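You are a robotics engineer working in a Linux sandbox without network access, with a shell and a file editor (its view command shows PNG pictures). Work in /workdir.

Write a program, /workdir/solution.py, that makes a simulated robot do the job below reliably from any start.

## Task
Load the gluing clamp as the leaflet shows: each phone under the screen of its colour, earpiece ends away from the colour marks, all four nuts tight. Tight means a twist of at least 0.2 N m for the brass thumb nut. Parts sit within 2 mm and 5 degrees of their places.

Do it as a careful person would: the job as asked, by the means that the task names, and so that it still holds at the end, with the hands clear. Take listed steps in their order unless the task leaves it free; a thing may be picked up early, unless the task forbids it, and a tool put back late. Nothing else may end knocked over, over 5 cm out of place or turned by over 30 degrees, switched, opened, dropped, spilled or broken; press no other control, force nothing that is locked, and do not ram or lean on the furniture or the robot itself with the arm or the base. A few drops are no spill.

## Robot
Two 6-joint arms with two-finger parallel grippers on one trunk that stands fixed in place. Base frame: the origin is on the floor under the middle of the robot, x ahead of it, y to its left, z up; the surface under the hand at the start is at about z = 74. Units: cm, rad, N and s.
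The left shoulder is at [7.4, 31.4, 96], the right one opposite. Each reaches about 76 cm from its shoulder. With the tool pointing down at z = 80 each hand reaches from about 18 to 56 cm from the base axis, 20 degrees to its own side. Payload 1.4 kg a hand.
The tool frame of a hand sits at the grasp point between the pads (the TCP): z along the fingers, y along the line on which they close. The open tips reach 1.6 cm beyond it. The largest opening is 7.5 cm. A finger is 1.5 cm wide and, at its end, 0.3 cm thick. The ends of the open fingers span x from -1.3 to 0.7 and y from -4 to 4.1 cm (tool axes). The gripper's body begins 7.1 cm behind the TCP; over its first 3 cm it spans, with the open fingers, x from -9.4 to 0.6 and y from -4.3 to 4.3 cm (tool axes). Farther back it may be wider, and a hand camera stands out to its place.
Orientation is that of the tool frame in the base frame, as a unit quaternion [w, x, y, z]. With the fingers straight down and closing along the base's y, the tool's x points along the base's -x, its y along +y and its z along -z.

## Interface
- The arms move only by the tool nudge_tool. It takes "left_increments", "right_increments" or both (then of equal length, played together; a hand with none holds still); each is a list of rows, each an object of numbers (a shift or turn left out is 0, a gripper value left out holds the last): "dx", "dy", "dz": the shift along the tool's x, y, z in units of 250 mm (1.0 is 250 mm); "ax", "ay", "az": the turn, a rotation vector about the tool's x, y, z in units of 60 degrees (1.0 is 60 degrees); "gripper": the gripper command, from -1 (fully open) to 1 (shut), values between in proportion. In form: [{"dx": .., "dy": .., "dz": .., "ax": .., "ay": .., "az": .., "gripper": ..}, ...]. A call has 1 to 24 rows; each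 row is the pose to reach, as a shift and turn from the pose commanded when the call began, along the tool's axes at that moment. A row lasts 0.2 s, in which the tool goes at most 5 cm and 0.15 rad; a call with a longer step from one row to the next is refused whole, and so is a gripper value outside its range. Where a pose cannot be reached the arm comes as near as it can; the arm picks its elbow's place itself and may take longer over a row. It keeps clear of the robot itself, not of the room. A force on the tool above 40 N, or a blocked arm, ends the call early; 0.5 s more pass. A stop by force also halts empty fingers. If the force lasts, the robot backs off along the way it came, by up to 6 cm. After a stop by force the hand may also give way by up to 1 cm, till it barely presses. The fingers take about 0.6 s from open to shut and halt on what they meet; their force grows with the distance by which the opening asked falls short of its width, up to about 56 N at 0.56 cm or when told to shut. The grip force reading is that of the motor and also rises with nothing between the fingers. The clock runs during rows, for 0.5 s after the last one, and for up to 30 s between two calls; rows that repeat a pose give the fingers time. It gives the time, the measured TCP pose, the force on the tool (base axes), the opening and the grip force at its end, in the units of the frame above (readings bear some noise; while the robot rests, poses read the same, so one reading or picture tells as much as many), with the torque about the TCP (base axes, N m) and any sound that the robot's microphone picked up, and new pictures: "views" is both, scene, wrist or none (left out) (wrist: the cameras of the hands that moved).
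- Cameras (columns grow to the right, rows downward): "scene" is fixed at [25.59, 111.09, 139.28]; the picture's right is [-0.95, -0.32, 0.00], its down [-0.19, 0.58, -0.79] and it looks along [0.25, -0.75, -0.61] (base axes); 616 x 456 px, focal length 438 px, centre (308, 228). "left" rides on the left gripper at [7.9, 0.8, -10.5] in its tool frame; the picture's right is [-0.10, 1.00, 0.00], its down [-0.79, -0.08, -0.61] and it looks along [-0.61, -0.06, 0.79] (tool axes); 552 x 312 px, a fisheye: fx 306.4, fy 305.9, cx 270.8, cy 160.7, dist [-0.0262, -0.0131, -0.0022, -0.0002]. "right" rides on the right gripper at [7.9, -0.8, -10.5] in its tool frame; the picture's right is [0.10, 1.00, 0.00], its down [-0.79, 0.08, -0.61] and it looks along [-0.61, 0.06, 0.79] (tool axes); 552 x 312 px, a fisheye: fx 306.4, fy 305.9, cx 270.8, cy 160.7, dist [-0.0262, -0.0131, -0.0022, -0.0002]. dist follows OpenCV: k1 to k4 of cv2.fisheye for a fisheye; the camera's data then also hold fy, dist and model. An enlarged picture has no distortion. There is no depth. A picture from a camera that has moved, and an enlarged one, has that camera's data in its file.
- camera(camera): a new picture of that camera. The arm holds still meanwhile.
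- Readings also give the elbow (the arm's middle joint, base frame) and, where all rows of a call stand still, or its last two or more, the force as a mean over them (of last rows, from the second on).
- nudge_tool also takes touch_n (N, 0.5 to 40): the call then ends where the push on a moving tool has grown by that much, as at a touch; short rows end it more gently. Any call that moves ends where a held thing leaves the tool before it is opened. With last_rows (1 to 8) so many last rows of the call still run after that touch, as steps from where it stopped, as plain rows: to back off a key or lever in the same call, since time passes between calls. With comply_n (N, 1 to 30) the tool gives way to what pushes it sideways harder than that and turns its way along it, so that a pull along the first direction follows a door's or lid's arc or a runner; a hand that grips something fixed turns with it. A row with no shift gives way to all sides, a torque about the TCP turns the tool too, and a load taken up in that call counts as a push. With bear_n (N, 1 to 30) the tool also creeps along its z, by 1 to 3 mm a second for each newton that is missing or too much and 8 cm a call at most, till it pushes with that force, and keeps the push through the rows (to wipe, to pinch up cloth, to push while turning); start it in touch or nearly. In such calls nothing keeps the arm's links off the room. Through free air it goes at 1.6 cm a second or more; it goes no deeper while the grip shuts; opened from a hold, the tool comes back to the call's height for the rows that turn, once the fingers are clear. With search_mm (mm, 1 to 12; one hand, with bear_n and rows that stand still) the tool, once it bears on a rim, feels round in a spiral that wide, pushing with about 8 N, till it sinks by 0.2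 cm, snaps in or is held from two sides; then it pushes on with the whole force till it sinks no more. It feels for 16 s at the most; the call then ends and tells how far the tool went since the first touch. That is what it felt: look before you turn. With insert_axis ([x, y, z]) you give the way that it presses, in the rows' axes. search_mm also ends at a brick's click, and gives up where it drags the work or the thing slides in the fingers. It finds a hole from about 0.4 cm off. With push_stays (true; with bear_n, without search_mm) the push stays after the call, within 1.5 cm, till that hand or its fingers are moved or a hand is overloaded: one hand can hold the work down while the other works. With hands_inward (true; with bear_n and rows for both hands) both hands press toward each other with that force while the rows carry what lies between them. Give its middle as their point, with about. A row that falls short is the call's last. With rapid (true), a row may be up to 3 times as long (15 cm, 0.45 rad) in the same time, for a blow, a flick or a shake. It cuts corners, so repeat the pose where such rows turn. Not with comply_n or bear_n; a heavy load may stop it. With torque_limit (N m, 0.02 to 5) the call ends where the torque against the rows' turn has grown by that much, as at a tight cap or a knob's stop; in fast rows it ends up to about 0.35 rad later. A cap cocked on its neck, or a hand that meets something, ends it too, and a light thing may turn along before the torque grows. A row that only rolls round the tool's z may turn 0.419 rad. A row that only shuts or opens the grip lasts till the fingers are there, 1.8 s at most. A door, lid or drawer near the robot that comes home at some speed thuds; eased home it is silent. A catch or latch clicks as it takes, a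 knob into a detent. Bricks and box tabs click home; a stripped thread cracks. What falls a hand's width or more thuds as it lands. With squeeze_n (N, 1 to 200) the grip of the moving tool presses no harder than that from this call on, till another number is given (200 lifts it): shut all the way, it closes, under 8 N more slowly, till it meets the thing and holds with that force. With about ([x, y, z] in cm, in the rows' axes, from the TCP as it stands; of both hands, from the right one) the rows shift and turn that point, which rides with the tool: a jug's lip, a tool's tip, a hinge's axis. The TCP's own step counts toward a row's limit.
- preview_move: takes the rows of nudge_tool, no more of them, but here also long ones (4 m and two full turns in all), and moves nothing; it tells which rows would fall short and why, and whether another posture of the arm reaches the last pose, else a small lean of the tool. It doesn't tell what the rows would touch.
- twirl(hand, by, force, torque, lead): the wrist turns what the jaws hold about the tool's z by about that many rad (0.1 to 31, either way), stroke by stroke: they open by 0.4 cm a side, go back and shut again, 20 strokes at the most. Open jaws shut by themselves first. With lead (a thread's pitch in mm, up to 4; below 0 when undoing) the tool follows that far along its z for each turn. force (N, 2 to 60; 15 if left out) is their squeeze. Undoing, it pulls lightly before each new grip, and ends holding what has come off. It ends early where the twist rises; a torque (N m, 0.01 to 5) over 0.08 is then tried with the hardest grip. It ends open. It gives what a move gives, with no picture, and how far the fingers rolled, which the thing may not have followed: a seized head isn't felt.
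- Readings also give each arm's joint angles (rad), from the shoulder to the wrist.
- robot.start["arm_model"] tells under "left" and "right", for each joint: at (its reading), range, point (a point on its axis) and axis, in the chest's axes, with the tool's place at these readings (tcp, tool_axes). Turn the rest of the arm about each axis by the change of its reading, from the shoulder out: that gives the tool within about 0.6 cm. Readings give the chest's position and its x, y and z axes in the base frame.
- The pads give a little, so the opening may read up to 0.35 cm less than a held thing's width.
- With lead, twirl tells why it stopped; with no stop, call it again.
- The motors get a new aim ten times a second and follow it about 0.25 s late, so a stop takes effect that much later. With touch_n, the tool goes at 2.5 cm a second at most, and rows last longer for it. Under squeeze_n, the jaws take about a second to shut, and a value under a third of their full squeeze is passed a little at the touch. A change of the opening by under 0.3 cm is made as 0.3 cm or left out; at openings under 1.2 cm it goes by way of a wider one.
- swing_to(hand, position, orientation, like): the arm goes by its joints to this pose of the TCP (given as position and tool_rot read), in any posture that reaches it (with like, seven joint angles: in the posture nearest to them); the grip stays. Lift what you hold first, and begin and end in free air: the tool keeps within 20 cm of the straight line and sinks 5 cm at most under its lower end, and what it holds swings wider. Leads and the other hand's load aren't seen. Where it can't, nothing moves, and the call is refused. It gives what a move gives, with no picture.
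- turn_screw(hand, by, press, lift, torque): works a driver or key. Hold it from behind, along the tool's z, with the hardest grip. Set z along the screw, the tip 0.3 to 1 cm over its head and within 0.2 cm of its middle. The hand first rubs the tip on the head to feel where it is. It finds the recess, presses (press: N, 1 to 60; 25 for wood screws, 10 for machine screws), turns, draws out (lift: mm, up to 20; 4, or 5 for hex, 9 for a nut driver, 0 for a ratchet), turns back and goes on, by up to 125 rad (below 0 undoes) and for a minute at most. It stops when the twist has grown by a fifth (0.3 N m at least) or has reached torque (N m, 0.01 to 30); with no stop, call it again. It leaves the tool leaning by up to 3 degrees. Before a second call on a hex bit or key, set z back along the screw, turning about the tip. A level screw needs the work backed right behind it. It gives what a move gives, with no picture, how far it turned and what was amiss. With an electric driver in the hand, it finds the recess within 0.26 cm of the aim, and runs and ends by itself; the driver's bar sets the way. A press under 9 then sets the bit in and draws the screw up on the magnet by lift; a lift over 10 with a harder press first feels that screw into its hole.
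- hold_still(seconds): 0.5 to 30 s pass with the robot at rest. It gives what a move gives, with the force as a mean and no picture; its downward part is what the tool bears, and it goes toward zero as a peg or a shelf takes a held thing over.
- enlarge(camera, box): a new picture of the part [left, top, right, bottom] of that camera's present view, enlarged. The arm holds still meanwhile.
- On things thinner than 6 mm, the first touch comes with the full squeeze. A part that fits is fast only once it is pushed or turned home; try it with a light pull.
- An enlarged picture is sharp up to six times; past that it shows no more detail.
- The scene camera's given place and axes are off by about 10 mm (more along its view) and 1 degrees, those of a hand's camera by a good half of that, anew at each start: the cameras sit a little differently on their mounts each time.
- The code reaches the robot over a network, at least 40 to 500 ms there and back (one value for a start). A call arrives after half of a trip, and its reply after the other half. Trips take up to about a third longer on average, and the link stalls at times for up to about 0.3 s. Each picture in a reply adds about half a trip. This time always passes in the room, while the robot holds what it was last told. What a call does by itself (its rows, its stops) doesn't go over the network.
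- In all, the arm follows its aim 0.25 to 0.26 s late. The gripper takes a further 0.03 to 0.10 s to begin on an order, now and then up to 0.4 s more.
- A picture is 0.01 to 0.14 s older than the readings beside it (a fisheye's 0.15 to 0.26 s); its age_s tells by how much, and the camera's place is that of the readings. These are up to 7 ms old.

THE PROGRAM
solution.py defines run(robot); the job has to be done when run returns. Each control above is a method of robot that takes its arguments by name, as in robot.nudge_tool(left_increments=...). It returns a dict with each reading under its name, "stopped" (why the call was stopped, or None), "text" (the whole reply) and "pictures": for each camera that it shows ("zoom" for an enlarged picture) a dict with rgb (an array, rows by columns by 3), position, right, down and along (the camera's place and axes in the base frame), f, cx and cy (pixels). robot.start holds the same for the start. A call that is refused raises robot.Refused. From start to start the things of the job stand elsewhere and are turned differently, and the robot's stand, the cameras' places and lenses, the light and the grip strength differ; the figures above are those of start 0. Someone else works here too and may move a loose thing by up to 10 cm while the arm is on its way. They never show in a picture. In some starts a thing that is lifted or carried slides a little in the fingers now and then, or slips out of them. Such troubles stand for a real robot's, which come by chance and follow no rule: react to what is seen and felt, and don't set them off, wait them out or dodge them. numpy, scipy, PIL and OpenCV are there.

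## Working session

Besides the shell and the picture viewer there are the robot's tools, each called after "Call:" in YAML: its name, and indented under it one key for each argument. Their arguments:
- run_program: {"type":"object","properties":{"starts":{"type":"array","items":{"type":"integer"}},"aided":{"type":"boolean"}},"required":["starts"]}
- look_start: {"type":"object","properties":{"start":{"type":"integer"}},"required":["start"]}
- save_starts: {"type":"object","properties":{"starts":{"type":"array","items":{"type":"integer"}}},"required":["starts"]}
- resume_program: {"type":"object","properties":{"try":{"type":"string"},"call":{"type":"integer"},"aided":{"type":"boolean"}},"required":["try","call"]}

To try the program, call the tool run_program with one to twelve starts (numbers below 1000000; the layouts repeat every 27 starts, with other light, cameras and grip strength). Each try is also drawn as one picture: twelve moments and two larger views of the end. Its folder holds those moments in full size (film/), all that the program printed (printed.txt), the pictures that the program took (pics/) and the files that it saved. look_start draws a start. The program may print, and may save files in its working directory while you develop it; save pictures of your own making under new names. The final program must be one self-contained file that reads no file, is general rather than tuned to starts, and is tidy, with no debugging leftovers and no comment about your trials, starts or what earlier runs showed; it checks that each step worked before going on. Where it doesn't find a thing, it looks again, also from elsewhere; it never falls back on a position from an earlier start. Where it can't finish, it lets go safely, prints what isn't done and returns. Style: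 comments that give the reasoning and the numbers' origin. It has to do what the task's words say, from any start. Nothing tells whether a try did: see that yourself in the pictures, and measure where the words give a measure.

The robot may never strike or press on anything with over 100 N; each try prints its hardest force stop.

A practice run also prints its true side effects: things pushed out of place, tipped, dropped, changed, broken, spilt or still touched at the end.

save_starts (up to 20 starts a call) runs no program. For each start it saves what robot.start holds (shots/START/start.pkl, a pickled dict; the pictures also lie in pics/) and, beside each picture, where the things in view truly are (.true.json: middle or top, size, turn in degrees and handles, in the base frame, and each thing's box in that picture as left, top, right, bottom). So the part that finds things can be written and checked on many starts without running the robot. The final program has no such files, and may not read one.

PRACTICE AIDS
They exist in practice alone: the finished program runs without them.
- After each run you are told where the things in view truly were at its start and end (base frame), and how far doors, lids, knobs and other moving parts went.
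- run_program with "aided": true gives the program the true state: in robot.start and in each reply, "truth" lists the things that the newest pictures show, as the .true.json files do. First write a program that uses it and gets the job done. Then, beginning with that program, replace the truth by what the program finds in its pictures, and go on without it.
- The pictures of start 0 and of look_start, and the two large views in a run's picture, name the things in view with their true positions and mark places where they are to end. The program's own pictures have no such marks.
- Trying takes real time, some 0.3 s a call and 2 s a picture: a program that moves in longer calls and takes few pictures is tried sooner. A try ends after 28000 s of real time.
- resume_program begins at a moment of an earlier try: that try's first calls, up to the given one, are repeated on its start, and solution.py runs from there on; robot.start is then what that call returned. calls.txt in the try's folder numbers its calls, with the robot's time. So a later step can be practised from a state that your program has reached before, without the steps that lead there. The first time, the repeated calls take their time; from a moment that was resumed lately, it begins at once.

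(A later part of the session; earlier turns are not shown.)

```bash
cd /workdir; cat src/50_arm*
```

```text
class Trouble(Exception):
    """A step did not work out."""


class Short(Trouble):
    """The arm did not quite get to a row's pose."""


def tool_axes(yaw, tilt=0.0, lean=0.0):
    """Fingers down, the camera looking along `yaw`; `tilt` swings the tips that way, `lean` to its left."""
    return turn(z=yaw) @ turn(y=-tilt) @ turn(x=lean) @ turn(y=np.pi)


class Arm:
    """Commands an arm in joint space, since its friction and its errors are those of the joints."""

    # Measured friction, in degrees of command: a joint rests within BAND of BIAS, trails by that much
    # as it slides, and begins to move under a pulse of one row of KICK. All are corrected in use.
    BIAS = np.array([0, -0.2, -0.5, 0, 0, 0]) * DEG
    BAND = np.array([0.4, 1.55, 1.1, 0.7, 0.7, 0.8]) * DEG
    KICK = np.array([1.2, 3.2, 1.6, 1.2, 1.25, 1.3]) * DEG
    # The joints' turns in a hop: they raise the tool by 2.5 cm, and cancel each other sideways.
    HOP = np.array([1.2, -2.0, -2.0, 2.6, 2.6, 2.4]) * DEG
    SHOULDER = np.eye(6)[1]

    def __init__(self, robot, side):
        self.robot, self.side, self.chain = robot, side, Chain(robot.start, side)
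        self.bias, self.band, self.kick = self.BIAS, self.BAND, np.array([self.KICK] * 2)
        self.errors, self.aim, self.mat = np.zeros(15), None, None
        self.take(robot.start)
        # The mount as the robot takes it to be, and as measured against the fingers.
        self.mount = self.given_mount = inv(self.T) @ camera_pose(robot.start['pictures'][side])

    def take(self, reply):
        """The readings of the angles are good to 0.0006 rad; those of the position, to 0.01 cm, refine them."""
        self.reply, self.opening = reply, reply[self.side + '_opening']
        q, (w, x, y, z) = self.chain.angles(reply[self.side + '_joint angles']), reply[self.side + '_tool_rot']
        read = pose(reply[self.side + '_position'], Rotation.from_quat((x, y, z, w)).as_matrix())
        weights = np.repeat((0.0006 / 0.01, 1), 3)
        J, miss = self.chain.jacobian(q) * weights[:, None], gap(self.chain.forward(q), read) * weights
        self.q = q + np.linalg.solve(J.T @ J + np.eye(6), J.T @ miss)

    # The readings' errors: an offset at each joint, sag at the three pitch joints that grows with
    # the hand's distance from them, and a small turn and shift of the hand.
    def bend(self, q, errors):
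        out = self.chain.pivots(q).imag
        return errors[:6] + np.r_[0, errors[6:9] * (out[3] - out[:3]) / 30, 0, 0]

    def true(self, q, errors=None):
        errors = self.errors if errors is None else errors
        return self.chain.forward(q + self.bend(q, errors)) @ pose(errors[12:], rot(errors[9:12]))

    def solve(self, T):
        q = self.chain.inverse(T @ inv(pose(self.errors[12:], rot(self.errors[9:12]))))
        return q - self.bend(q - self.errors[:6], self.errors)

    @property
    def T(self):
        return self.true(self.q)

    def slack(self, q, bend=0.3):
        """How far the joints are from their ends, less room to command past the friction, in rad.

        The elbow keeps a bend; 0.3 rad of it costs only 0.6 cm of reach.
        """
        straight = -np.angle(self.chain.links[1] / self.chain.links[0])
        return min((q - self.chain.low).min() - 0.04, (self.chain.high - q).min() - 0.04, q[2] - straight - bend)

    def headroom(self, T, opening=7.5):
        """How far the hand is from where the robot's own body stops it or blocks its view.

        As preview_move shows, five balls on the hand keep off the trunk's beam and the arm's column.
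        """
        read = self.chain.forward(self.solve(T))
        balls = np.array([(8.2, 0, -11.7, 3.6)] + [(x, side * (opening / 2 + y), z, radius) for side in (-1, 1)
                                                   for x, y, z, radius in ((-7.5, 0.45, -5.4, 3.8), (-1, 0.95, -3.2, 3.3))])
        centres, tip = apply(read, balls[:, :3]), apply(read, TIP)
        beam = norm(np.maximum(np.abs(centres) - (14.8, 42, 83.9), 0))
        column = norm((centres - self.chain.base)[:, :2]) - 7
        # Where the line of sight to the fingertips passes the beam's top.
        x, y, _ = tip + (centres[0] - tip) * ramp(85, tip[2], max(centres[0, 2], tip[2] + 0.1))
        return min((np.minimum(beam, column) - balls[:, 3]).min() - 0.6, max(x - 18.5, abs(y) - 46))

    def reaches(self, T, bend=0.3):
        return self.slack(self.solve(T), bend) > 0 and self.headroom(T) > 0

    def within_reach(self, T, bend=0.3):
        """The pose, shifted toward the arm's base or away from it as far as it has to be."""
        inward = unit((self.chain.base - T[:3, 3]) * (1, 1, 0))
        shifted = (shift(*d * inward) @ T for d in sorted(np.arange(-10, 30, 0.5), key=abs))
        return next((near for near in shifted if self.reaches(near, bend)), T)

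    def polar(self, azimuth, radius, z, yaw=0, tilt=0):
        """A pose about the arm's base; angles are in degrees, toward the robot's middle."""
        inward = -np.sign(self.chain.base[1]) * DEG
        return (pose(self.chain.base) @ turn(z=inward * azimuth) @ shift(radius, 0, z)
                @ tool_axes(inward * yaw, tilt * DEG))

    def bearing(self, point):
        x, y = (point - self.chain.base)[:2]
        return np.arctan2(y, x)

    def view(self, point, distance, yaw, tilt=0.0):
        """A pose that shows the point in the free part of the picture, 0.2 rad above the fingertips."""
        return pose(point) @ tool_axes(yaw, tilt) @ pose(-apply(self.mount, distance * unit(np.array([0, -0.2, 1]))))

    def sync(self):
        """Rows count from the commanded pose, which is unknown after a stop; this sets it anew."""
        T = self.chain.forward(self.q)
        self.aim, (x, y, z, w) = self.q, Rotation.from_matrix(T[:3, :3]).as_quat()
        with suppress(self.robot.Refused):
            self.take(self.robot.swing_to(hand=self.side, position=T[:3, 3].tolist(), orientation=[w, x, y, z]))

    def row(self, aim):
        step = inv(self.chain.forward(self.aim)) @ self.chain.forward(aim)
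        values = np.r_[step[:3, 3] / 25, rotvec(step[:3, :3]) / (60 * DEG)].tolist()
        return dict(zip(('dx', 'dy', 'dz', 'ax', 'ay', 'az'), values))

    def play(self, aims, opening=None, **options):
        """One row for each set of joint angles, or more where a step would be too long."""
        if self.aim is None:
            self.sync()
        steps = [self.aim]
        for aim in np.clip(aims, self.chain.low + 0.005, self.chain.high - 0.005):
            d = gap(self.chain.forward(steps[-1]), self.chain.forward(aim))
            steps += list(np.linspace(steps[-1], aim, int(max(norm(d[:3]) / 4.5, norm(d[3:]) / 0.14)) + 2)[1:])
        jaws = {} if opening is None else {'gripper': float(np.clip(1 - opening / 3.75, -1, 1))}
        for first in range(1, len(steps), 24):
            part = steps[first:first + 24]
            rows = [{**self.row(aim), **jaws} for aim in part]
            try:
                self.take(self.robot.nudge_tool(**{self.side + '_increments': rows}, **options))
            except self.robot.Refused as refusal:
                self.aim = None
                raise Trouble(f'the {self.side} arm refused a move: {refusal}')
            fault = self.reply['stopped'] or [text for key, text in self.reply.items() if 'out of reach' in key]
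            self.aim = None if fault else part[-1]
            if fault:
                raise (Trouble if self.reply['stopped'] else Short)(f'the {self.side} arm stopped: {fault}')

    def path(self, a, b, speed):
        """Rows from a to b: the TCP goes straight, eased at both ends, and turns as the joints would."""
        A, B = self.true(a), self.true(b)
        swing = np.abs(b - a)
        n = int(1.5 * max(norm(B[:3, 3] - A[:3, 3]) / speed, norm(swing[[0, 4, 5]]) / 0.14,
                          abs((b - a)[1:4].sum()) / 0.14)) + 2
        rows = []
        for t in (1 - np.cos(np.pi * np.arange(1, n) / n)) / 2:
            T = self.true(a + t * (b - a))
            q = self.solve(pose(A[:3, 3] + t * (B - A)[:3, 3], T[:3, :3]))
            rows.append(q if self.slack(q) > -0.1 else a + t * (b - a))
        return rows + [b]

    def friction(self, q):
        """The shoulder's grows with its load, and so with the reach; BAND holds at 42 cm."""
        radius = norm((self.chain.forward(q)[:3, 3] - self.chain.base)[:2])
        return self.band * (1, max(radius, 30) / 42, 1, 1, 1, 1)

    def learn(self, miss, sense, gain):
        """Corrects by what turns in these senses fell short. Loads change often, the friction hardly."""
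        miss = gain * np.abs(sense) * miss.clip(-0.8 * DEG, 0.8 * DEG)
        self.bias = np.clip(self.bias + miss, self.BIAS - DEG, self.BIAS + DEG)
        self.band = np.clip(self.band + 0.25 * sense * miss, 0.6 * self.BAND, 1.6 * self.BAND)

    @property
    def rest(self):
        """The command under which no joint creeps, and the arm neither presses nor springs when a load goes."""
        return self.q + self.bias

    def lead(self, rows):
        """Adds the friction to each joint in the sense in which it last turned; also gives the last senses."""
        aims, mark, sense = [], self.q, np.zeros(6)
        for q in rows:
            turned = np.abs(q - mark) > 0.1 * DEG
            sense, mark = np.where(turned, np.sign(q - mark), sense), np.where(turned, q, mark)
            aims.append(q + self.bias + sense * self.friction(q))
        return aims, sense

    def joints_for(self, goal):
        q = self.solve(goal)
        if self.slack(q) < -0.12:
            raise Trouble(f'the {self.side} arm does not reach {goal[:3, 3].round(1)}')
        return q

    def rows_through(self, goals, speed):
        rows = [self.q]
        for goal in goals:
            rows += self.path(rows[-1], self.joints_for(goal), speed)
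        return rows[1:]

    def follow(self, rows, **options):
        """Runs through the joint angles and comes to rest."""
        track = np.array([self.q, *rows])
        aims, sense = self.lead(rows)
        self.play(aims + aims[-1:] * 2, **options)
        # Only a joint that ends on a long turn in one sense shows how it trails.
        self.learn(track[-1] - self.q, sense * (sense * (track[-1] - track[-4:][0]) > 2 * DEG), 0.25)

    def go(self, *goals, speed=4.0, **options):
        """Moves through the poses at up to `speed` cm a row."""
        rows = self.rows_through(goals, speed)
        try:
            self.follow(rows, **options)
        except Short:
            # A row on the way that fell short of the robot's own body does no harm if the goal is reached.
            self.follow(self.rows_through(goals[-1:], speed), **options)
        note('go', self.side, rows[-1], 'miss', (self.q - rows[-1]) / DEG, gap(goals[-1], self.T)[:3])  # dev

    def hop(self, q):
        """Rises, first by the shoulder alone so as to drag nothing, and comes down onto the joint angles.

        Every joint ends on a turn in a known sense, which repeats to about 0.07 cm.
        """
        away, friction = np.sign(self.HOP), self.friction(q)
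        self.play([self.rest - self.SHOULDER * (friction + 2 * DEG)] * 2
                  + [q + self.bias - away * friction + share * (self.HOP + 2 * away * friction)
                     for share in (1, 1, 1, 0.83, 0.67, 0.5, 0.33, 0.17, 0, 0, 0)])
        self.learn(q - self.q, -away, 0.5)
        note('hop', (self.q - q) / DEG, gap(self.true(q), self.T)[:3], self.bias / DEG, self.band / DEG)  # dev

    def pulse(self, turns):
        """Turns joints by less than their friction: a pulse moves one by about half its excess."""
        before, sense = self.q, np.sign(turns)
        which = (sense > 0).astype(int), range(6)
        self.play([self.rest + sense * self.kick[which] + turns / 0.55, self.rest, self.rest])
        short = sense * (turns - (self.q - before))
        stuck = sense * (self.q - before) < 0.04 * DEG
        self.kick[which] += np.where(stuck & (sense != 0), 0.12 * DEG, np.clip(0.6 * short, -0.15 * DEG, 0.1 * DEG))
        self.kick = self.kick.clip(0.6 * self.KICK, 1.5 * self.KICK)
        note('pulse', turns / DEG, (self.q - before) / DEG)  # dev

    def turns_to(self, held, goal):
        """Turns of the shoulder and the wrist that give a frame on the tool the goal's place and heading."""
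        T, joints, turns = self.T @ held, [1, 3, 4, 5], np.zeros(6)
        J = np.array([gap(T, self.true(self.q + d) @ held) for d in 1e-4 * np.eye(6)[joints]]).T / 1e-4
        turns[joints] = np.linalg.solve(J[[0, 1, 2, 5]], gap(T, goal)[[0, 1, 2, 5]])
        return turns

    def line_up(self, held, goal, height, within):
        """Sets the arm so that the shoulder alone will lower a frame on the tool onto the goal.

        Hops bring it near, and pulses of the wrist `within` so many cm. Tells whether it had to move.
        """
        over, hops, moves = self.joints_for(goal @ inv(held)) - self.shoulder_turn(height), 0, 0
        while moves < 8:
            turns = self.turns_to(held, goal)
            askew = norm(gap(goal, self.true(self.q + turns) @ held)[3:]) > 0.025 or abs(turns[3:]).max() > 2 * DEG
            # The levers, in cm, by which the wrist's joints move the ends of a part.
            turns *= np.abs(turns) * (0, 0, 0, 30, 24, 12) > within
            if hops < 3 and (askew or not -0.45 < (self.T @ held - goal)[2, 3] - height < 0.7):
                hops += 1
                self.hop(over)
            elif turns.any():
                self.pulse(turns.clip(-3 * DEG, 3 * DEG))
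            else:
                break
            moves += 1
        return moves > 0

    def shoulder_turn(self, depth):
        return self.SHOULDER * 0.01 * depth / (self.T - self.true(self.q + 0.01 * self.SHOULDER))[2, 3]

    def lower(self, depth):
        """Sinks by the shoulder alone, a little past the depth: the soft arm then presses with 1 to 3 N."""
        # From rest, the shoulder needs 0.8 degrees more than its friction to set off.
        push = self.SHOULDER * (np.maximum(self.shoulder_turn(depth) + 0.3 * DEG, 0.9 * DEG) + self.friction(self.q))
        before = self.T  # dev
        self.play(self.rest + np.outer((0.5, 0.7, 0.85, 1, 1, 1), push))
        note('lower', depth, push[1] / DEG, gap(before, self.T), self.reply[self.side + '_ft_force'])  # dev

    def lower_further(self, depth):
        """While its command still leads, the shoulder follows in steps as small as 0.3 degrees."""
        self.play([self.aim + self.shoulder_turn(depth)] * 2)

    def wiggle(self, size):
        """Works the tool that many cm to and fro in a star, under the standing push, so that a hole finds its stud.

        The swivel and the wrist's pitch do it, on levers of about 48 and 22 cm: they have little friction.
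        """
        middle, joints, aims = self.aim, np.eye(6)[[0, 3]], []
        for way, share in (((1, 0), 1), ((0, 1), 1), ((1, 1), 0.8), ((1, -1), 0.8), ((1, 1), 0.2)):
            swing = way * (self.band[[0, 3]] + share * size / np.array([48, 22])) @ joints
            aims += [middle + swing] * 2 + [middle - swing] * 2
        before = self.T  # dev
        self.play(aims + [middle] * 2)
        note('wiggle', size, gap(before, self.T) * [1, 1, 1, 57, 57, 57])  # dev

    def drag(self, way):
        """Pulls a heavy thing along. The arm is soft, so each joint is commanded ahead by all that it has lagged."""
        start, lead, length = self.T, np.zeros(6), norm(way)
        for _ in range(30):
            done = (self.T - start)[:3, 3] @ unit(way)
            if done > length - 0.25 or np.abs(lead).max() > 0.45:
                break
            q = self.solve(shift(*unit(way) * min(done + 0.8, length)) @ start)
            with suppress(Short):
                self.play([q + self.bias + lead] * 3)
            lead += 0.9 * (q - self.q)
            note('drag', done, lead / DEG, gap(start, self.T) * [1, 1, 1, 57, 57, 57], self.reply[self.side + '_ft_force'])  # dev
        with suppress(Short):
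            self.play([self.rest + share * lead for share in (0.6, 0.3, 0, 0)])

    def relax(self):
        self.play([self.rest])

    def grip(self, opening, squeeze=200):
        # An arm that is held back by what it grips counts as falling short.
        with suppress(Short):
            self.play([self.rest if self.aim is None else self.aim], opening, squeeze_n=squeeze)

    def look(self, box=None):
        if box is None:
            reply, name = self.robot.camera(camera=self.side), self.side
        else:
            reply, name = self.robot.enlarge(camera=self.side, box=[int(v) for v in box]), 'zoom'
        picture = Picture(reply['pictures'][name])
        picture.arm, picture.q, picture.opening = self, self.q, self.opening
        picture.n = LOG and LOG.n  # dev
        return self.locate(picture)

    def settle_in(self, pictures):
        """Takes the white balance from the mat, and the camera's place from the fingers in its view."""
        self.mat, fingers = mat_colour(pictures), make_fingers(self.opening)
        for picture in pictures:
            picture.T, picture.hand = self.given_mount, []
        found = max((fit(pictures, fingers, shift(x, y), 0.4, (0.5, 0.5, 0.008, 0.008))
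                     for x, y in grid(-0.9, 0.9, -0.9, 0.9, 0.45)), key=lambda s: s.share)
        note('fingers', self.side, found.share, gap(np.eye(4), found.T))  # dev
        if found.share > 0.5:
            self.mount = inv(found.T) @ self.given_mount

    def locate(self, picture):
        """Gives a picture its camera's pose by the errors as now known."""
        T = self.true(picture.q)
        picture.T, picture.mat = T @ self.mount, self.mat
        picture.hand = [(body, T) for body in finger_bodies(picture.opening)]
        return picture
```

```bash
cd /workdir; cat tools/n.sh; grep -h "TROUBLE\|PLAN\|RELAY\|RAKE" runs/027_start12/notes.txt | cut -c1-220
```

```text
#!/bin/bash
# n.sh RUN [from to] : notes without the bulk
f=/workdir/runs/$1/notes.txt
if [ -z "$2" ]; then grep -E "PLAN|RELAY|RAKE|TROUBLE|END|Error|STROKE" $f | cut -c1-${W:-130}
else awk -v a=$2 -v b=$3 '/^\[[0-9]+ [0-9]+\]/{n=substr($1,2)+0} n>=a&&n<=b' $f | grep -vE "${X:-spot\?|pulse|CKPT| go (left|right)}" | cut -c1-${W:-150}; fi
[48 164] PLAN gold phone [46.21 36.74 74.50] to [0.00 0.00 0.62] hold [-1.37  0.00  1.10] 23.00 roll 0.00
[112 258] PLAN white phone [46.09 45.81 74.45] to [0.00 8.40 0.62] hold [-0.37  0.00  1.10] 23.00 roll 0.25
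[155 323] PLAN blue phone [45.69 59.17 74.64] to [ 0.00 -8.40  0.62] hold [0.32 0.00 0.96] 34.00 roll 0.33
[217 428] PLAN blue phone [61.46  7.34 76.45] to [ 0.00 -8.40  0.62] hold [0.32 0.00 0.96] 34.00 roll 0.38
[222 436] PLAN white screen [47.01 -5.69 75.12] to [0.00 8.40 0.92] hold [-0.87  0.00  1.42] 23.00 roll 0.44
[224 440] RELAY left white screen [47.13 -5.66 75.57] to [46.49 46.32 74.22] -58.77 hold [ 2.15 -0.00  1.47] 16.00
[226 449] PLAN white screen [47.17 -5.41 75.54] to [0.00 8.40 0.92] hold [-0.87  0.00  1.42] 23.00 roll 0.44
[283 526] PLAN white screen [61.27 24.42 76.50] to [0.00 8.40 0.92] hold [-0.87  0.00  1.42] 23.00 roll 0.24
[296 543] TROUBLE the fingers missed the white screen
[298 547] PLAN white screen [61.23 24.43 76.41] to [0.00 8.40 0.92] hold [0.96 0.00 1.35] 29.00 roll 0.29
[307 559] TROUBLE the fingers missed the white screen
[309 563] PLAN white screen [61.22 24.50 76.40] to [0.00 8.40 0.92] hold [-1.65  0.00  1.47] 16.00 roll 0.24
[314 570] RELAY right blue screen [ 46.86 -14.76  75.21] to [47.08 -5.44 75.57] 1.36 hold [-1.15  0.00  1.50] 0.00
[336 608] PLAN blue screen [46.98 -5.48 75.46] to [ 0.00 -8.40  0.92] hold [-0.18  0.00  1.28] 34.00 roll 0.31
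[377 673] PLAN blue screen [61.59  7.52 76.66] to [ 0.00 -8.40  0.92] hold [-0.18  0.00  1.28] 34.00 roll 0.34
[393 694] TROUBLE the fingers missed the blue screen
[395 698] PLAN blue screen [61.53  7.44 76.51] to [ 0.00 -8.40  0.92] hold [-5.32  0.00  1.19] 39.00 roll 0.38
[415 743] TROUBLE the blue screen does not lie between the fingers as planned
[417 749] RELAY left blue screen [61.66  7.52 76.66] to [46.40 46.42 74.36] 121.29 hold [ 1.04 -0.00  1.35] 29.00
[419 760] PLAN blue screen [61.60  7.53 76.50] to [ 0.00 -8.40  0.92] hold [0.68 0.00 1.19] 39.00 roll 0.51
[438 795] TROUBLE the fingers missed the blue screen
[440 799] PLAN blue screen [61.50  7.55 76.56] to [ 0.00 -8.40  0.92] hold [-1.04  0.00  1.35] 29.00 roll 0.25
[452 815] TROUBLE the fingers missed the blue screen
[454 819] PLAN blue screen [61.61  7.53 76.52] to [ 0.00 -8.40  0.92] hold [-4.87  0.00  1.42] 23.00 roll 0.38
[466 844] TROUBLE the fingers missed the blue screen
```

```bash
cd /workdir; cat src/20_shapes*; cat src/30_vision*
```

```text
# ---------------------------------------------------------------- the parts

class Shape:
    """What a thing looks like. Its origin is the middle of its top face, u runs along it, w up."""

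    def __init__(self, name, half, thick, period=2 * np.pi):
        self.name, self.half, self.thick, self.period = name, np.array(half), thick, period
        self.kind = name.split()[-1]
        # Height of the top face over the table as laid out: the mat is 0.4 thick, a screen's stand 0.85.
        self.top = thick + (1.25 if self.kind == 'screen' else 0.4)
        self.solids, self.lines, self.patches = [], [], []
        a, b = half
        skin = circle(a, 16) if period == 0 else np.vstack([frame(a - 0.1, b - 0.1, 0.2, 0.5), grid(-a, a, -b, b, 1.0)])
        self.skin = np.c_[skin, np.zeros(len(skin))]

    def solid(self, vertices, tint=None, room=np.inf):
        """`room` is how far an edge is from the next one that it could be taken for."""
        self.solids.append(Solid(vertices, tint, room))

    def line(self, a, b, outward, tint, room=np.inf):
        """A printed edge, with more of the tint on its inner side."""
        self.lines.append((np.array(a, float), np.array(b, float), np.array(outward, float), tint, room))

    def rectangle(self, u0, u1, v0, v1, tint, room=np.inf, trim=0.1, w=0.02):
        for u, out in ((u0, -1), (u1, 1)):
            self.line((u, v0 + trim, w), (u, v1 - trim, w), (out, 0, 0), tint, room)
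        for v, out in ((v0, -1), (v1, 1)):
            self.line((u0 + trim, v, w), (u1 - trim, v, w), (0, out, 0), tint, room)

    def ring(self, centre, radius, tint, room=np.inf, w=0.0):
        for d in circle(1, 12):
            middle, side = np.r_[centre + radius * d, w], 0.24 * radius * np.array([-d[1], d[0], 0])
            self.line(middle - side, middle + side, (*d, 0), tint, room)

    def patch(self, colour, weight, points):
        """Points that show the colour class, or with a weight below 0 do not."""
        self.patches.append((colour, weight, np.c_[points, np.zeros(len(points))]))

    def edge_points(self, eye, step, blur):
        """Points along the edges that the eye sees, with direction, outward direction and tint."""
        edges = [(*line[:4], -1) for line in self.lines if line[4] > blur]
        for i, solid in enumerate(self.solids):
            if solid.tint and solid.room > blur:
                edges += [(*edge, solid.tint, i) for edge in zip(*solid.outline(eye))]
        if self.kind in ('pad', 'platen', 'nut') and blur < 0.2:
            edges += [(*edge, 'any', 0) for edge in zip(*self.solids[0].creases(eye))]
        a, b, out, tint, owner = map(np.array, zip(*edges))
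        count = np.floor(norm(b - a) / step + 0.7).astype(int)
        e = np.repeat(np.arange(len(a)), count)
        t = (np.arange(len(e)) - np.repeat(np.cumsum(count) - count, count) + 0.5) / count[e]
        points, keep = a[e] + t[:, None] * (b - a)[e], np.ones(len(e), bool)
        # An outline in front of another solid of the same thing has no contrast, so it goes too.
        far = np.where(owner[e] < 0, 0.985, 9.0)
        for i, solid in enumerate(self.solids):
            keep &= ~solid.hides(eye, points, 0.02, far) | (owner[e] == i)
        e = e[keep]
        return points[keep], unit(b - a)[e], out[e], tint[e]


# All sizes below are in cm and were measured in enlarged pictures of the parts.
COLOURS = ('white', 'gold', 'blue')
PHONE_HALF = {'white': (5.8, 2.8), 'gold': (6.2, 2.95), 'blue': (6.6, 3.1)}
NEST_V = {'white': 8.4, 'gold': 0.0, 'blue': -8.4}
STUD_U, STUD_V, STUD_TOP = 3.6, 13.3, 5.1
FACE = 0.35  # tool x of the fingers' side that faces the camera; the tip ends 1.3 behind it
TIP = np.array([0.15, 0, 1.8])  # the point between the fingers that meets a table first, in the tool frame
RIM_TINT = {'white': 'light', 'gold': 'gold', 'blue': 'blue'}


def own_colour(shape, colour, points, weight):
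    for other, cast in (('gold', 'warm'), ('blue', 'cool')):
        shape.patch(cast, weight if other == colour else -0.6 * weight, points)


def make_phone(colour):
    """u points to the earpiece end, which has the large board with the white chip."""
    a, b = PHONE_HALF[colour]
    shape = Shape(colour + ' phone', (a, b), 0.62)
    shape.solid(prism(rounded(a, b), -0.62, 0), RIM_TINT[colour], 0.25)
    lip = [(0, 0), (0.15, 0), (0.08, 0.22), (0, 0.22)]
    for su, sv in CORNERS:
        shape.solid([(su * (a - d), sv * (b - s), z) for d, z in lip for s in (0, 1.73)], RIM_TINT[colour], 0.12)
        shape.solid([(su * (a - s), sv * (b - d), z) for d, z in lip for s in (0, 1.73)], RIM_TINT[colour], 0.12)
    # The print scales with the phone: battery, flex strip, large board, small board and chip.
    battery, strip, large, small, chip = np.array([
        (-0.694, 0.387, -0.370, 0.773), (-0.755, 0.425, -0.701, -0.479), (0.464, 0.869, -0.775, 0.774),
        (-0.888, -0.760, -0.739, 0.738), (0.539, 0.795, 0.087, 0.669)]) * (a, a, b, b)
    for box, tint in ((battery, 'dark'), (strip, 'gold'), (large, 'dark'), (small, 'dark'), (chip, 'light')):
        shape.rectangle(*box, tint)
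    for inset, tint in ((0.242, 'dark'), (0.436, 'light')):
        shape.rectangle(inset - a, a - inset, inset - b, b - inset, tint, 0.19, 0.2)
    shape.patch('black', 1.0, grid(*battery, 0.3))
    shape.patch('black', -0.4, grid(*chip, 0.3))
    shape.patch('black', -0.3, grid(*strip, 0.3))
    shape.patch('black', -0.3, frame(a + 0.2, b + 0.2, 0.5, 0.3))
    shape.patch('gold', 1.0, grid(*strip, 0.3))
    shape.patch('gold', -1.0, grid(*battery, 0.3))
    own_colour(shape, colour, frame(a - 0.2, b - 0.2, 0.16, 0.3), 0.8)
    return shape


def make_screen(colour):
    """u points to the earpiece slot; the other end has the round button."""
    a, b = np.array(PHONE_HALF[colour]) - 0.2
    shape = Shape(colour + ' screen', (a, b), 0.3)
    shape.solid(prism(rounded(a, b), -0.3, 0), 'any', 0.27)
    display = (-0.7445 * a, 0.778 * a, -0.899 * b, 0.899 * b)
    # The display lacks the bezel's colour; mere darkness would also fit the blue bezel's outer edge.
    shape.rectangle(*display, {'white': 'dark', 'gold': 'blue', 'blue': 'gold'}[colour])
    shape.rectangle(0.873 * a, 0.899 * a, -0.24 * b, 0.24 * b, 'dark', 0.3, 0.03)
    shape.ring((-0.879 * a, 0), 0.165 * b, 'any', 0.3, 0.02)
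    bezel = np.vstack([grid(s * 0.8 * a, s * 0.98 * a, -0.95 * b, 0.95 * b, 0.3) for s in (-1, 1)])
    shape.patch('black', 1.0, grid(*display, 0.3))
    shape.patch('black', -0.7, bezel)
    shape.patch('black', -0.3, frame(a, b, 0.5, 0.3))
    own_colour(shape, colour, bezel, 0.7)
    shape.patch('mat', -0.5, bezel)
    return shape


def make_slab(name, a, b, thick, corner, colour, tint):
    shape = Shape(name, (a, b), thick, np.pi)
    shape.solid(prism(rounded(a, b, corner), -thick, 0), tint)
    shape.patch(colour, 0.5, grid(-a, a, -b, b, 0.3))
    shape.patch(colour, 0.5, frame(a - 0.8, b - 0.8, 0.6, 0.3))
    shape.patch(colour, -1.0, frame(a + 0.3, b + 0.3, 0.7, 0.3))
    return shape


def make_pad(width=5.2):
    """In a grip the foam narrows, along its whole length, to the fingers' opening."""
    return make_slab('pad', 5.6, width / 2, 0.8, 0.4, 'orange', 'orange')


def make_bar():
    """It is 2.2 wide, but its rounded edges make it look 0.03 narrower."""
    shape = make_slab('bar', 14.5, 1.085, 1.0, 0.25, 'red', 'red')
    for end in (-1, 1):
        shape.ring((end * STUD_V, 0), 0.475, 'any', 0.4)
        shape.line((end * 14.5, -0.8, 0.02), (end * 14.5, 0.8, 0.02), (end, 0, 0), 'any')
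        shape.patch('red', -0.3, grid(end * 14.9, end * 15.9, -1.1, 1.1, 0.3))
        shape.patch('red', 0.3, grid(end * 11.5, end * 14.3, -0.9, 0.9, 0.3))
    return shape


def make_nut():
    shape = Shape('nut', (1.3, 1.3), 1.4, 0)
    shape.solid(prism(circle(1.3), -0.9, 0), 'any')
    shape.solid(prism(circle(0.8), -1.4, -0.9))
    shape.ring((0, 0), 0.42, 'any', 0.4)
    shape.patch('brass', 1.0, np.vstack([circle(r) for r in (0.65, 0.9, 1.15)]))
    shape.patch('brass', -1.0, np.vstack([circle(r) for r in (2.0, 2.3)]))
    return shape


def make_bed():
    """u points away from the colour marks."""
    shape = Shape('bed', (8.25, 14.5), 1.4)
    shape.rectangle(-8.25, 8.25, -14.5, 14.5, 'steel', 0.6, 0.8, 0)
    stop = [(0, 0), (0.5, 0), (0.5, 0.4), (0.15, 0.4), (0, 0.25)]
    stops, around = [], []
    for colour, v in NEST_V.items():
        a, b = np.array(PHONE_HALF[colour]) + 0.04
        for su, sv in CORNERS:
            shape.solid([(su * (a + d), v + sv * (b + s), z) for d, z in stop for s in (-1.3, 0.5)], 'dark')
            shape.solid([(su * (a + s), v + sv * (b + d), z) for d, z in stop for s in (-1.3, 0)], 'dark')
            stops += [(su * (a + 0.25), v + sv * (b - s)) for s in (-0.25, 0.2, 0.6, 1.0)]
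            stops += [(su * (a - s), v + sv * (b + 0.25)) for s in (0.2, 0.6, 1.0)]
            around += [(su * (a + 0.3), v + sv * (b - 2.0)), (su * (a - 2.1), v + sv * (b + 0.7))]
        shape.rectangle(-8.1, -7.5, v - 1.4, v + 1.4, RIM_TINT[colour], trim=0.05, w=0)
        if colour != 'white':
            shape.patch(colour, 0.3, grid(-8.0, -7.6, v - 1.2, v + 1.2, 0.3))
            shape.patch(colour, -0.3, grid(7.6, 8.0, v - 1.2, v + 1.2, 0.3))
    for su, sv in CORNERS:
        centre = (su * STUD_U, sv * STUD_V)
        shape.solid(prism(circle(0.4, 24, centre), 0, STUD_TOP - 0.24)
                    + [(*p, STUD_TOP) for p in circle(0.23, 24, centre)], 'any')
        shape.skin = np.vstack([shape.skin] + [(*p, w) for p in circle(0.4, 8, centre) for w in (1, 2, 3, 4, STUD_TOP)])
    shape.skin = np.vstack([shape.skin, np.c_[stops, np.full(len(stops), 0.4)]])
    shape.patch('dim', 1.0, stops)
    shape.patch('dim', -1.0, around)
    shape.patch('mat', -0.4, frame(7.0, 12.8, 1.0, 0.5))
    shape.patch('mat', 0.4, grid(-10.5, -9.0, -14, 14, 0.5))
    return shape


def make_fingers(opening):
    """Both fingers in the tool frame: bodies that hide and collide, and the outline of the tips."""
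    shape = Shape('fingers', (0, 0), 0)
    for side in (-1, 1):
        def at(x, y, z):
            return np.array((FACE + x, side * (opening / 2 + y), z))
        near, outer, far = at(0, 0, 1.6), at(0, 0.283, 1.6), at(-1.29, -0.02, 1.45)
        for a, b, out in ((near, outer, (0, 0, 1)), (near, far, (0, -side, 0)),
                          (far, at(-3.9, 0.11, -1.5), (0, -side, 0)), (outer, at(0, 0.6, -0.2), (0, side, 0))):
            shape.line(a + 0.08 * (b - a), b - 0.08 * (b - a), out, 'dark')
    return shape


@lru_cache(64)
def finger_bodies(opening):
    tip = [(0, 0, 1.6), (0, 0.3, 1.6), (-1.3, 0, 1.5), (-1.3, 0.3, 1.5)]
    neck = [(0, 0, -0.5), (0, 0.7, -0.5), (-3.1, 0, -0.5), (-3.1, 0.5, -0.5)]
    root = [(0, 0, -7), (0, 3.3, -7), (-8.7, 0, -7), (-8.7, 1.5, -7)]
    bodies = [Solid([(FACE + x, side * (opening / 2 + y), z) for x, y, z in part])
              for side in (-1, 1) for part in (tip + neck, neck + root)]
    return bodies + [Solid(prism([(x, y) for x in (0.6, -9.4) for y in (-4.6, 4.6)], -12, -6.3))]


def fingertips(opening):
    return [TIP + (x, side * (opening / 2 + 0.1), 0) for x in (0, -1.1) for side in (-1, 1)]


# The camera is a cube of 2.3 cm on a strut; 0.4 cm is added for its mount's play.
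CAMERA_BODY = Solid([(x, y, z) for x, z in ((8.9, -9.3), (10.8, -11.7), (8.4, -13.6), (0, -13.6), (0, -11.5))
                     for y in (-2.4, 2.4)])
PHONE = {colour: make_phone(colour) for colour in COLOURS}
SCREEN = {colour: make_screen(colour) for colour in COLOURS}
PLATEN = make_slab('platen', 5.7, 2.75, 0.8, 0.27, 'black', 'black')
PAD, BAR, NUT, BED = make_pad(), make_bar(), make_nut(), make_bed()
STAND = prism(grid(-4, 4, -1.8, 1.8, 0.6), -0.3, -0.7)  # points of a screen's stand, in the screen's frame
COUNT = {**dict.fromkeys([*PHONE.values(), *SCREEN.values()], 1), PAD: 3, PLATEN: 3, BAR: 2, NUT: 4}


# ---------------------------------------------------------------- seeing

def luminance(c):
    return c @ np.array([0.3, 0.5, 0.2], np.float32)


# How much of a tint a colour has; an edge of that tint has more of it inside than outside.
TINTS = {
    'dark': lambda c: -luminance(c),
    'light': luminance,
    'black': lambda c: 0.5 * c.min(-1) - 1.5 * c.max(-1),
    'blue': lambda c: c[..., 2] - c[..., 0],
    'gold': lambda c: c[..., 0] - c[..., 2],
    'red': lambda c: c[..., 0] - 1.5 * c[..., 1],
    'orange': lambda c: np.minimum(c[..., 0] - c[..., 1], 3 * (c[..., 1] - c[..., 2])),
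    'steel': lambda c: 2 * (c[..., 2] - c[..., 1]) + 0.5 * np.minimum(c[..., 1] - c[..., 0], 0),
}


def mat_colour(pictures):
    """The mat is the greenest of the large, bright, pale areas; it serves as the white balance."""
    c = np.vstack([p.rgb[::3, ::3].reshape(-1, 3) for p in pictures]).astype(float) + 1
    c = c[(c[:, 1] > 80) & (c.min(1) > 0.65 * c.max(1))]
    green = c[:, 1] / c[:, ::2].max(1)
    low, high = np.percentile(green, (70, 95))
    return np.median(c[(green >= low) & (green <= high)], axis=0)


def colour_classes(rgb, mat):
    """Soft memberships, 0 to 1, by hue, saturation and brightness beside the mat's."""
    balanced = (rgb * (np.array([0.89, 1.0, 0.89]) / mat)).astype(np.float32)
    hue, sat, value = cv2.split(cv2.cvtColor(balanced, cv2.COLOR_RGB2HSV))

    def hues(low, high, soft=5):
        return ramp(np.abs(wrap(hue - (low + high) / 2, 360)), (high - low + soft) / 2, (high - low - soft) / 2)
    lit = ramp(value, 0.12, 0.22)
    # Blur thins a phone's rim, but leaves it a cast of over 0.11 where it is gold or blue.
    cast = (balanced[..., 2] - balanced[..., 0]) / (balanced[..., 2] + balanced[..., 0] + 0.02)
    return {
        'warm': ramp(cast, -0.04, -0.1),
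        'cool': ramp(cast, 0.05, 0.11),
        'black': ramp(value, 0.52, 0.34) * ramp(sat * value, 0.24, 0.14),
        'dim': ramp(value / cv2.blur(value, (21, 21)).clip(0.05), 0.9, 0.65),
        'mat': ramp(balanced[..., 1] / balanced[..., ::2].mean(2).clip(0.01), 1.04, 1.09) * ramp(sat, 0.45, 0.3) * lit,
        'red': hues(-25, 5) * ramp(sat, 0.2, 0.35) * lit,
        'orange': hues(6, 25) * ramp(sat, 0.4, 0.55) * lit,
        'gold': hues(21, 60) * ramp(sat, 0.22, 0.38) * lit,
        'blue': hues(195, 245) * ramp(sat, 0.35, 0.5) * lit,
        'brass': np.maximum(hues(30, 72) * ramp(sat, 0.25, 0.4) * lit, ramp(value, 1.35, 1.5)),
    }


class Sighting:
    """A fitted pose with its covariance, and the share and number of edge points that agree."""

    def __init__(self, T, spread, share=0.0, count=0):
        self.T, self.spread, self.share, self.count = T, spread, share, count
        self.colour = self.cover = self.merit = 0.0


class Picture:
    """A hand camera's picture. T is the camera's pose; `hand` lists (solid, pose) in the way."""

    def __init__(self, data, T=np.eye(4), mat=None, hand=()):
        self.rgb, self.T, self.mat, self.hand = np.asarray(data['rgb']), T, mat, list(hand)
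        self.f = np.array([data['f'], data.get('fy') or data['f']], float)
        self.centre = np.array([data['cx'], data['cy']], float)
        self.lens = np.r_[data['dist'][::-1], 1] if data.get('model') == 'fisheye' else None
        self.smooth = cv2.GaussianBlur(self.rgb.astype(np.float32), (0, 0), 0.7)

    def pixel(self, points):
        X = apply(inv(self.T), points)
        if self.lens is None:
            return X[..., :2] / np.maximum(X[..., 2:], 1e-3) * self.f + self.centre
        r = np.maximum(norm(X[..., :2]), 1e-9)
        angle = np.minimum(np.arctan2(r, X[..., 2]), 1.4)
        return X[..., :2] * (angle * np.polyval(self.lens, angle ** 2) / r)[..., None] * self.f + self.centre

    def ray(self, pixels):
        d = (pixels - self.centre) / self.f
        if self.lens is not None:
            angle = r = np.maximum(norm(d), 1e-9)
            for _ in range(10):
                angle = r / np.polyval(self.lens, angle ** 2)
            d = d * (np.tan(angle) / r)[..., None]
        return unit(np.c_[d, np.ones(len(d))]) @ self.T[:3, :3].T

    def ground(self, pixel, z):
        eye, ray = self.T[:3, 3], self.ray(np.array([pixel], float))[0]
        return eye + ray * (z - eye[2]) / min(ray[2], -0.3)

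    def colours(self, pixels):
        """Pixel i covers i to i + 1 in the cameras' data, hence the half."""
        at = (pixels - 0.5).astype(np.float32)
        return cv2.remap(self.smooth, at[..., 0], at[..., 1], cv2.INTER_CUBIC, borderMode=cv2.BORDER_REPLICATE)

    def shows(self, points, others=()):
        pixels = self.pixel(points)
        seen = (pixels > 3).all(1) & (pixels < np.array(self.rgb.shape[1::-1]) - 4).all(1)
        for bodies, margin in ((self.hand, 0.15), (others, 0.06)):
            for solid, T in bodies:
                back = inv(T)
                seen[seen] = ~solid.hides(apply(back, self.T[:3, 3]), apply(back, points[seen]), margin, 0.99)
        return seen

    def edges(self, shape, T, reach, others):
        """For each model edge point, the sight line to the best edge within `reach` rad across it."""
        eye = self.T[:3, 3]
        distance = norm(T[:3, 3] - eye)
        step = np.clip(min(6 * distance / self.f[0], 0.1 * shape.half[0]), 0.08, 0.3)
        blur = distance * max(3 / self.f[0], 1.5 * reach)
        points, along, out, tint = shape.edge_points(apply(inv(T), eye), step, blur)
        seen = self.shows(apply(T, points), others)
        if seen.sum() < 8:
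            return None
        points, along, out, tint = points[seen], along[seen], out[seen], tint[seen]
        X, d = apply(T, points), along @ T[:3, :3].T
        across = unit(np.cross(X - eye, d))
        across *= np.sign((across * (out @ T[:3, :3].T)).sum(1))[:, None]
        at = self.pixel(X)
        tangent = unit(self.pixel(X + 1e-3 * d) - at)
        normal = tangent[:, ::-1] * (-1, 1)
        gain = ((self.pixel(X + 1e-4 * norm(X - eye)[:, None] * across) - at) * normal).sum(1) / 1e-4
        normal *= np.sign(gain)[:, None]
        width = np.clip(reach * np.median(np.abs(gain)), 2, 45)
        offsets = np.arange(-int(width) - 3, int(width) + 4.0)
        profile = np.mean([self.colours((at + s * tangent)[:, None] + offsets[:, None] * normal[:, None])
                           for s in (-1.2, 0, 1.2)], axis=0)
        change = norm(profile[:, 2:] - profile[:, :-2])
        contrast = change.copy()
        for name in set(tint) - {'any'}:
            amount = TINTS[name](profile[tint == name])
            contrast[tint == name] = amount[:, :-2] - amount[:, 2:]
        contrast, middle, offsets = contrast[:, 1:-1], change[:, 1:-1], offsets[2:-2]
        # An edge is a peak of colour change with the right sense, above the grain of 4 grey levels.
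        peak = (middle >= change[:, :-2]) & (middle > change[:, 2:]) & (contrast > np.maximum(4, 0.2 * middle))
        merit = peak * np.sqrt(np.abs(contrast)) * np.exp(-0.5 * (offsets / width) ** 2)
        i, j = np.arange(len(at)), merit.argmax(1)
        a, b, c = change[i, j], change[i, j + 1], change[i, j + 2]
        offset = offsets[j] + np.clip(0.5 * (a - c) / np.minimum(a - 2 * b + c, -1e-6), -0.5, 0.5)
        weight = (merit[i, j] > 0) * np.clip(contrast[i, j] / 15, 0, 1)
        return points, along, self.ray(at + offset[:, None] * normal), np.abs(gain), weight

    def colour_score(self, shape, T, others):
        """Agreement of the patches with their colour classes, -1 to 1, and the share of them in view."""
        total, weights, cover = 0.0, 1e-9, []
        for colour, weight, points in shape.patches:
            points = apply(T, points)
            seen = self.shows(points, others)
            cover.append(seen.mean())
            if seen.any() and colour != 'dim':
                member = colour_classes(self.colours(self.pixel(points[seen])[None]), self.mat)[colour]
                total += weight * seen.mean() * (2 * member.mean() - 1)
                weights += abs(weight) * seen.mean()
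        return total / weights, np.mean(cover)

    def right_way_round(self, shape, T, others):
        """Above 0 where a screen's slot and button are at the ends where the pose has them, below 0 if swapped."""
        a, b = shape.half
        u, v = np.meshgrid(np.linspace(0.78 * a, 0.98 * a, 20), np.linspace(-0.6 * b, 0.6 * b, 45))
        slot = np.hypot(u - 0.886 * a, (np.abs(v) - 0.24 * b).clip(0))
        ring = np.hypot(u - 0.879 * a, v) - 0.15 * b
        score = 0.0
        for end in (-1, 1):
            points = apply(T, np.stack([end * u, v, 0 * u], -1))
            if self.shows(points.reshape(-1, 3), others).all():
                colours = self.colours(self.pixel(points))
                # The edges across the screen drop out with the median along them.
                ink = norm(colours - np.median(colours, axis=0)).astype(np.float32)
                fits = [cv2.matchTemplate(ink, np.exp(-(d[2:-2, 2:-2] / 0.12) ** 2).astype(np.float32),
                                          cv2.TM_CCOEFF_NORMED).max() for d in (slot, ring)]
                score += end * (fits[0] - fits[1])
        return score

    def sight(self, shape, T, reach, trust, others=()):
        found = fit([self], shape, T, reach, trust, others)
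        found.colour, found.cover = self.colour_score(shape, found.T, others)
        found.merit = (found.share + found.colour) / 2
        return found

    def polish(self, shape, seen, trust, others=()):
        """Parallel edges let a fit catch on the wrong ones, so a poor one is tried again from round about."""
        along = unit((seen.T - self.T)[:3, 3])
        for d in (0.4 * along, 0.25 * unit(np.cross(along, UP)), 0.2 * UP):
            for sense in (1, -1) if seen.share < 0.82 else ():
                other = self.sight(shape, shift(*sense * d) @ seen.T, 0.2, trust, others)
                seen = other if other.share > seen.share + 0.03 else seen
        return seen

    def candidates(self, shape, plane, radius, most, others=(), yaws=None):
        """Poses in a plane where the shape's colour patches match best, best first."""
        cell, size = 0.3, norm(shape.half) + 1.7
        k, n = int(size / cell) + 1, int((radius + size) / cell) + 1
        axis = np.arange(-n, n + 1) * cell
        points = apply(plane, np.stack(np.meshgrid(axis, axis, 0), -1).reshape(-1, 3))
        seen = self.shows(points, others).reshape(len(axis), -1)
        classes = colour_classes(self.colours(self.pixel(points).reshape(len(axis), -1, 2)), self.mat)
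        maps = {colour: ((2 * classes[colour] - 1) * seen).astype(np.float32) for colour, _, _ in shape.patches}
        if yaws is None:
            # Steps that move the far corner by about 0.6 cm.
            yaws = np.linspace(0, shape.period, int(shape.period * size / 0.7) + 1, endpoint=False)
        scores = np.zeros((len(yaws), 2 * (n - k) + 1, 2 * (n - k) + 1), np.float32)
        for score, yaw in zip(scores, yaws):
            kernels = {colour: np.zeros((2 * k + 1, 2 * k + 1), np.float32) for colour in maps}
            for colour, weight, spots in shape.patches:
                column, row = (np.round(apply(turn(z=yaw), spots)[:, :2] / cell).astype(int) + k).T
                np.add.at(kernels[colour], (row, column), weight / len(spots))
            for colour in maps:
                score += cv2.matchTemplate(maps[colour], kernels[colour], cv2.TM_CCORR)
        best, which = scores.max(0) / sum(abs(w) for _, w, _ in shape.patches), scores.argmax(0)
        found = []
        while len(found) < most and best.max() > 0.3:
            row, column = map(int, np.unravel_index(best.argmax(), best.shape))
            found.append(plane @ flat(axis[column + k], axis[row + k], 0, yaws[which[row, column]]))
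            cv2.circle(best, (column, row), int(min(2.5, 1.6 * shape.half.min()) / cell), -1, -1)
        return found


def fit(pictures, shape, T, reach, trust, others=()):
    """Moves the pose T till the shape's edges lie on those in the pictures.

    `reach` is how far off they may be at first, in cm. `trust` is the guess's spread: sideways and
    in height in cm, in slope and in heading in rad.
    """
    guess, prior = T, np.diag(np.repeat(trust, (2, 1, 2, 1)) ** -2.0)
    angle = reach / norm(T[:3, 3] - pictures[0].T[:3, 3])
    while True:
        found = [(p, p.edges(shape, T, angle, others)) for p in pictures]
        found = [(np.tile(p.T[:3, 3], (len(e[0]), 1)), *e) for p, e in found if e]
        if not found:
            return Sighting(guess, np.linalg.inv(prior))
        eye, points, along, rays, gain, weight = map(np.concatenate, zip(*found))
        for i in range(6):
            X = apply(T, points)
            normal = unit(np.cross(rays, along @ T[:3, :3].T)) * (gain / norm(X - eye))[:, None]
            error = (normal * (X - eye)).sum(1)
            J = np.c_[normal, np.cross(X - T[:3, 3], normal)]
            # Points that disagree lose their say as the limit, in pixels, shrinks.
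            limit = np.maximum(0.6 * 0.7 ** i * angle * gain, 0.6)
            w = weight / (1 + (error / limit) ** 2) ** 2 / (2 * limit) ** 2
            spread = np.linalg.inv(J.T @ (J * w[:, None]) + prior)
            T = moved(T, -spread @ (J.T @ (w * error) + prior @ gap(guess, T)))
        if angle < 0.005:
            good = (weight > 0) & (np.abs(error) < np.maximum(1.0, 0.025 * gain / norm(X - eye)))
            return Sighting(T, spread, good.mean(), good.sum())
        angle /= 2
```

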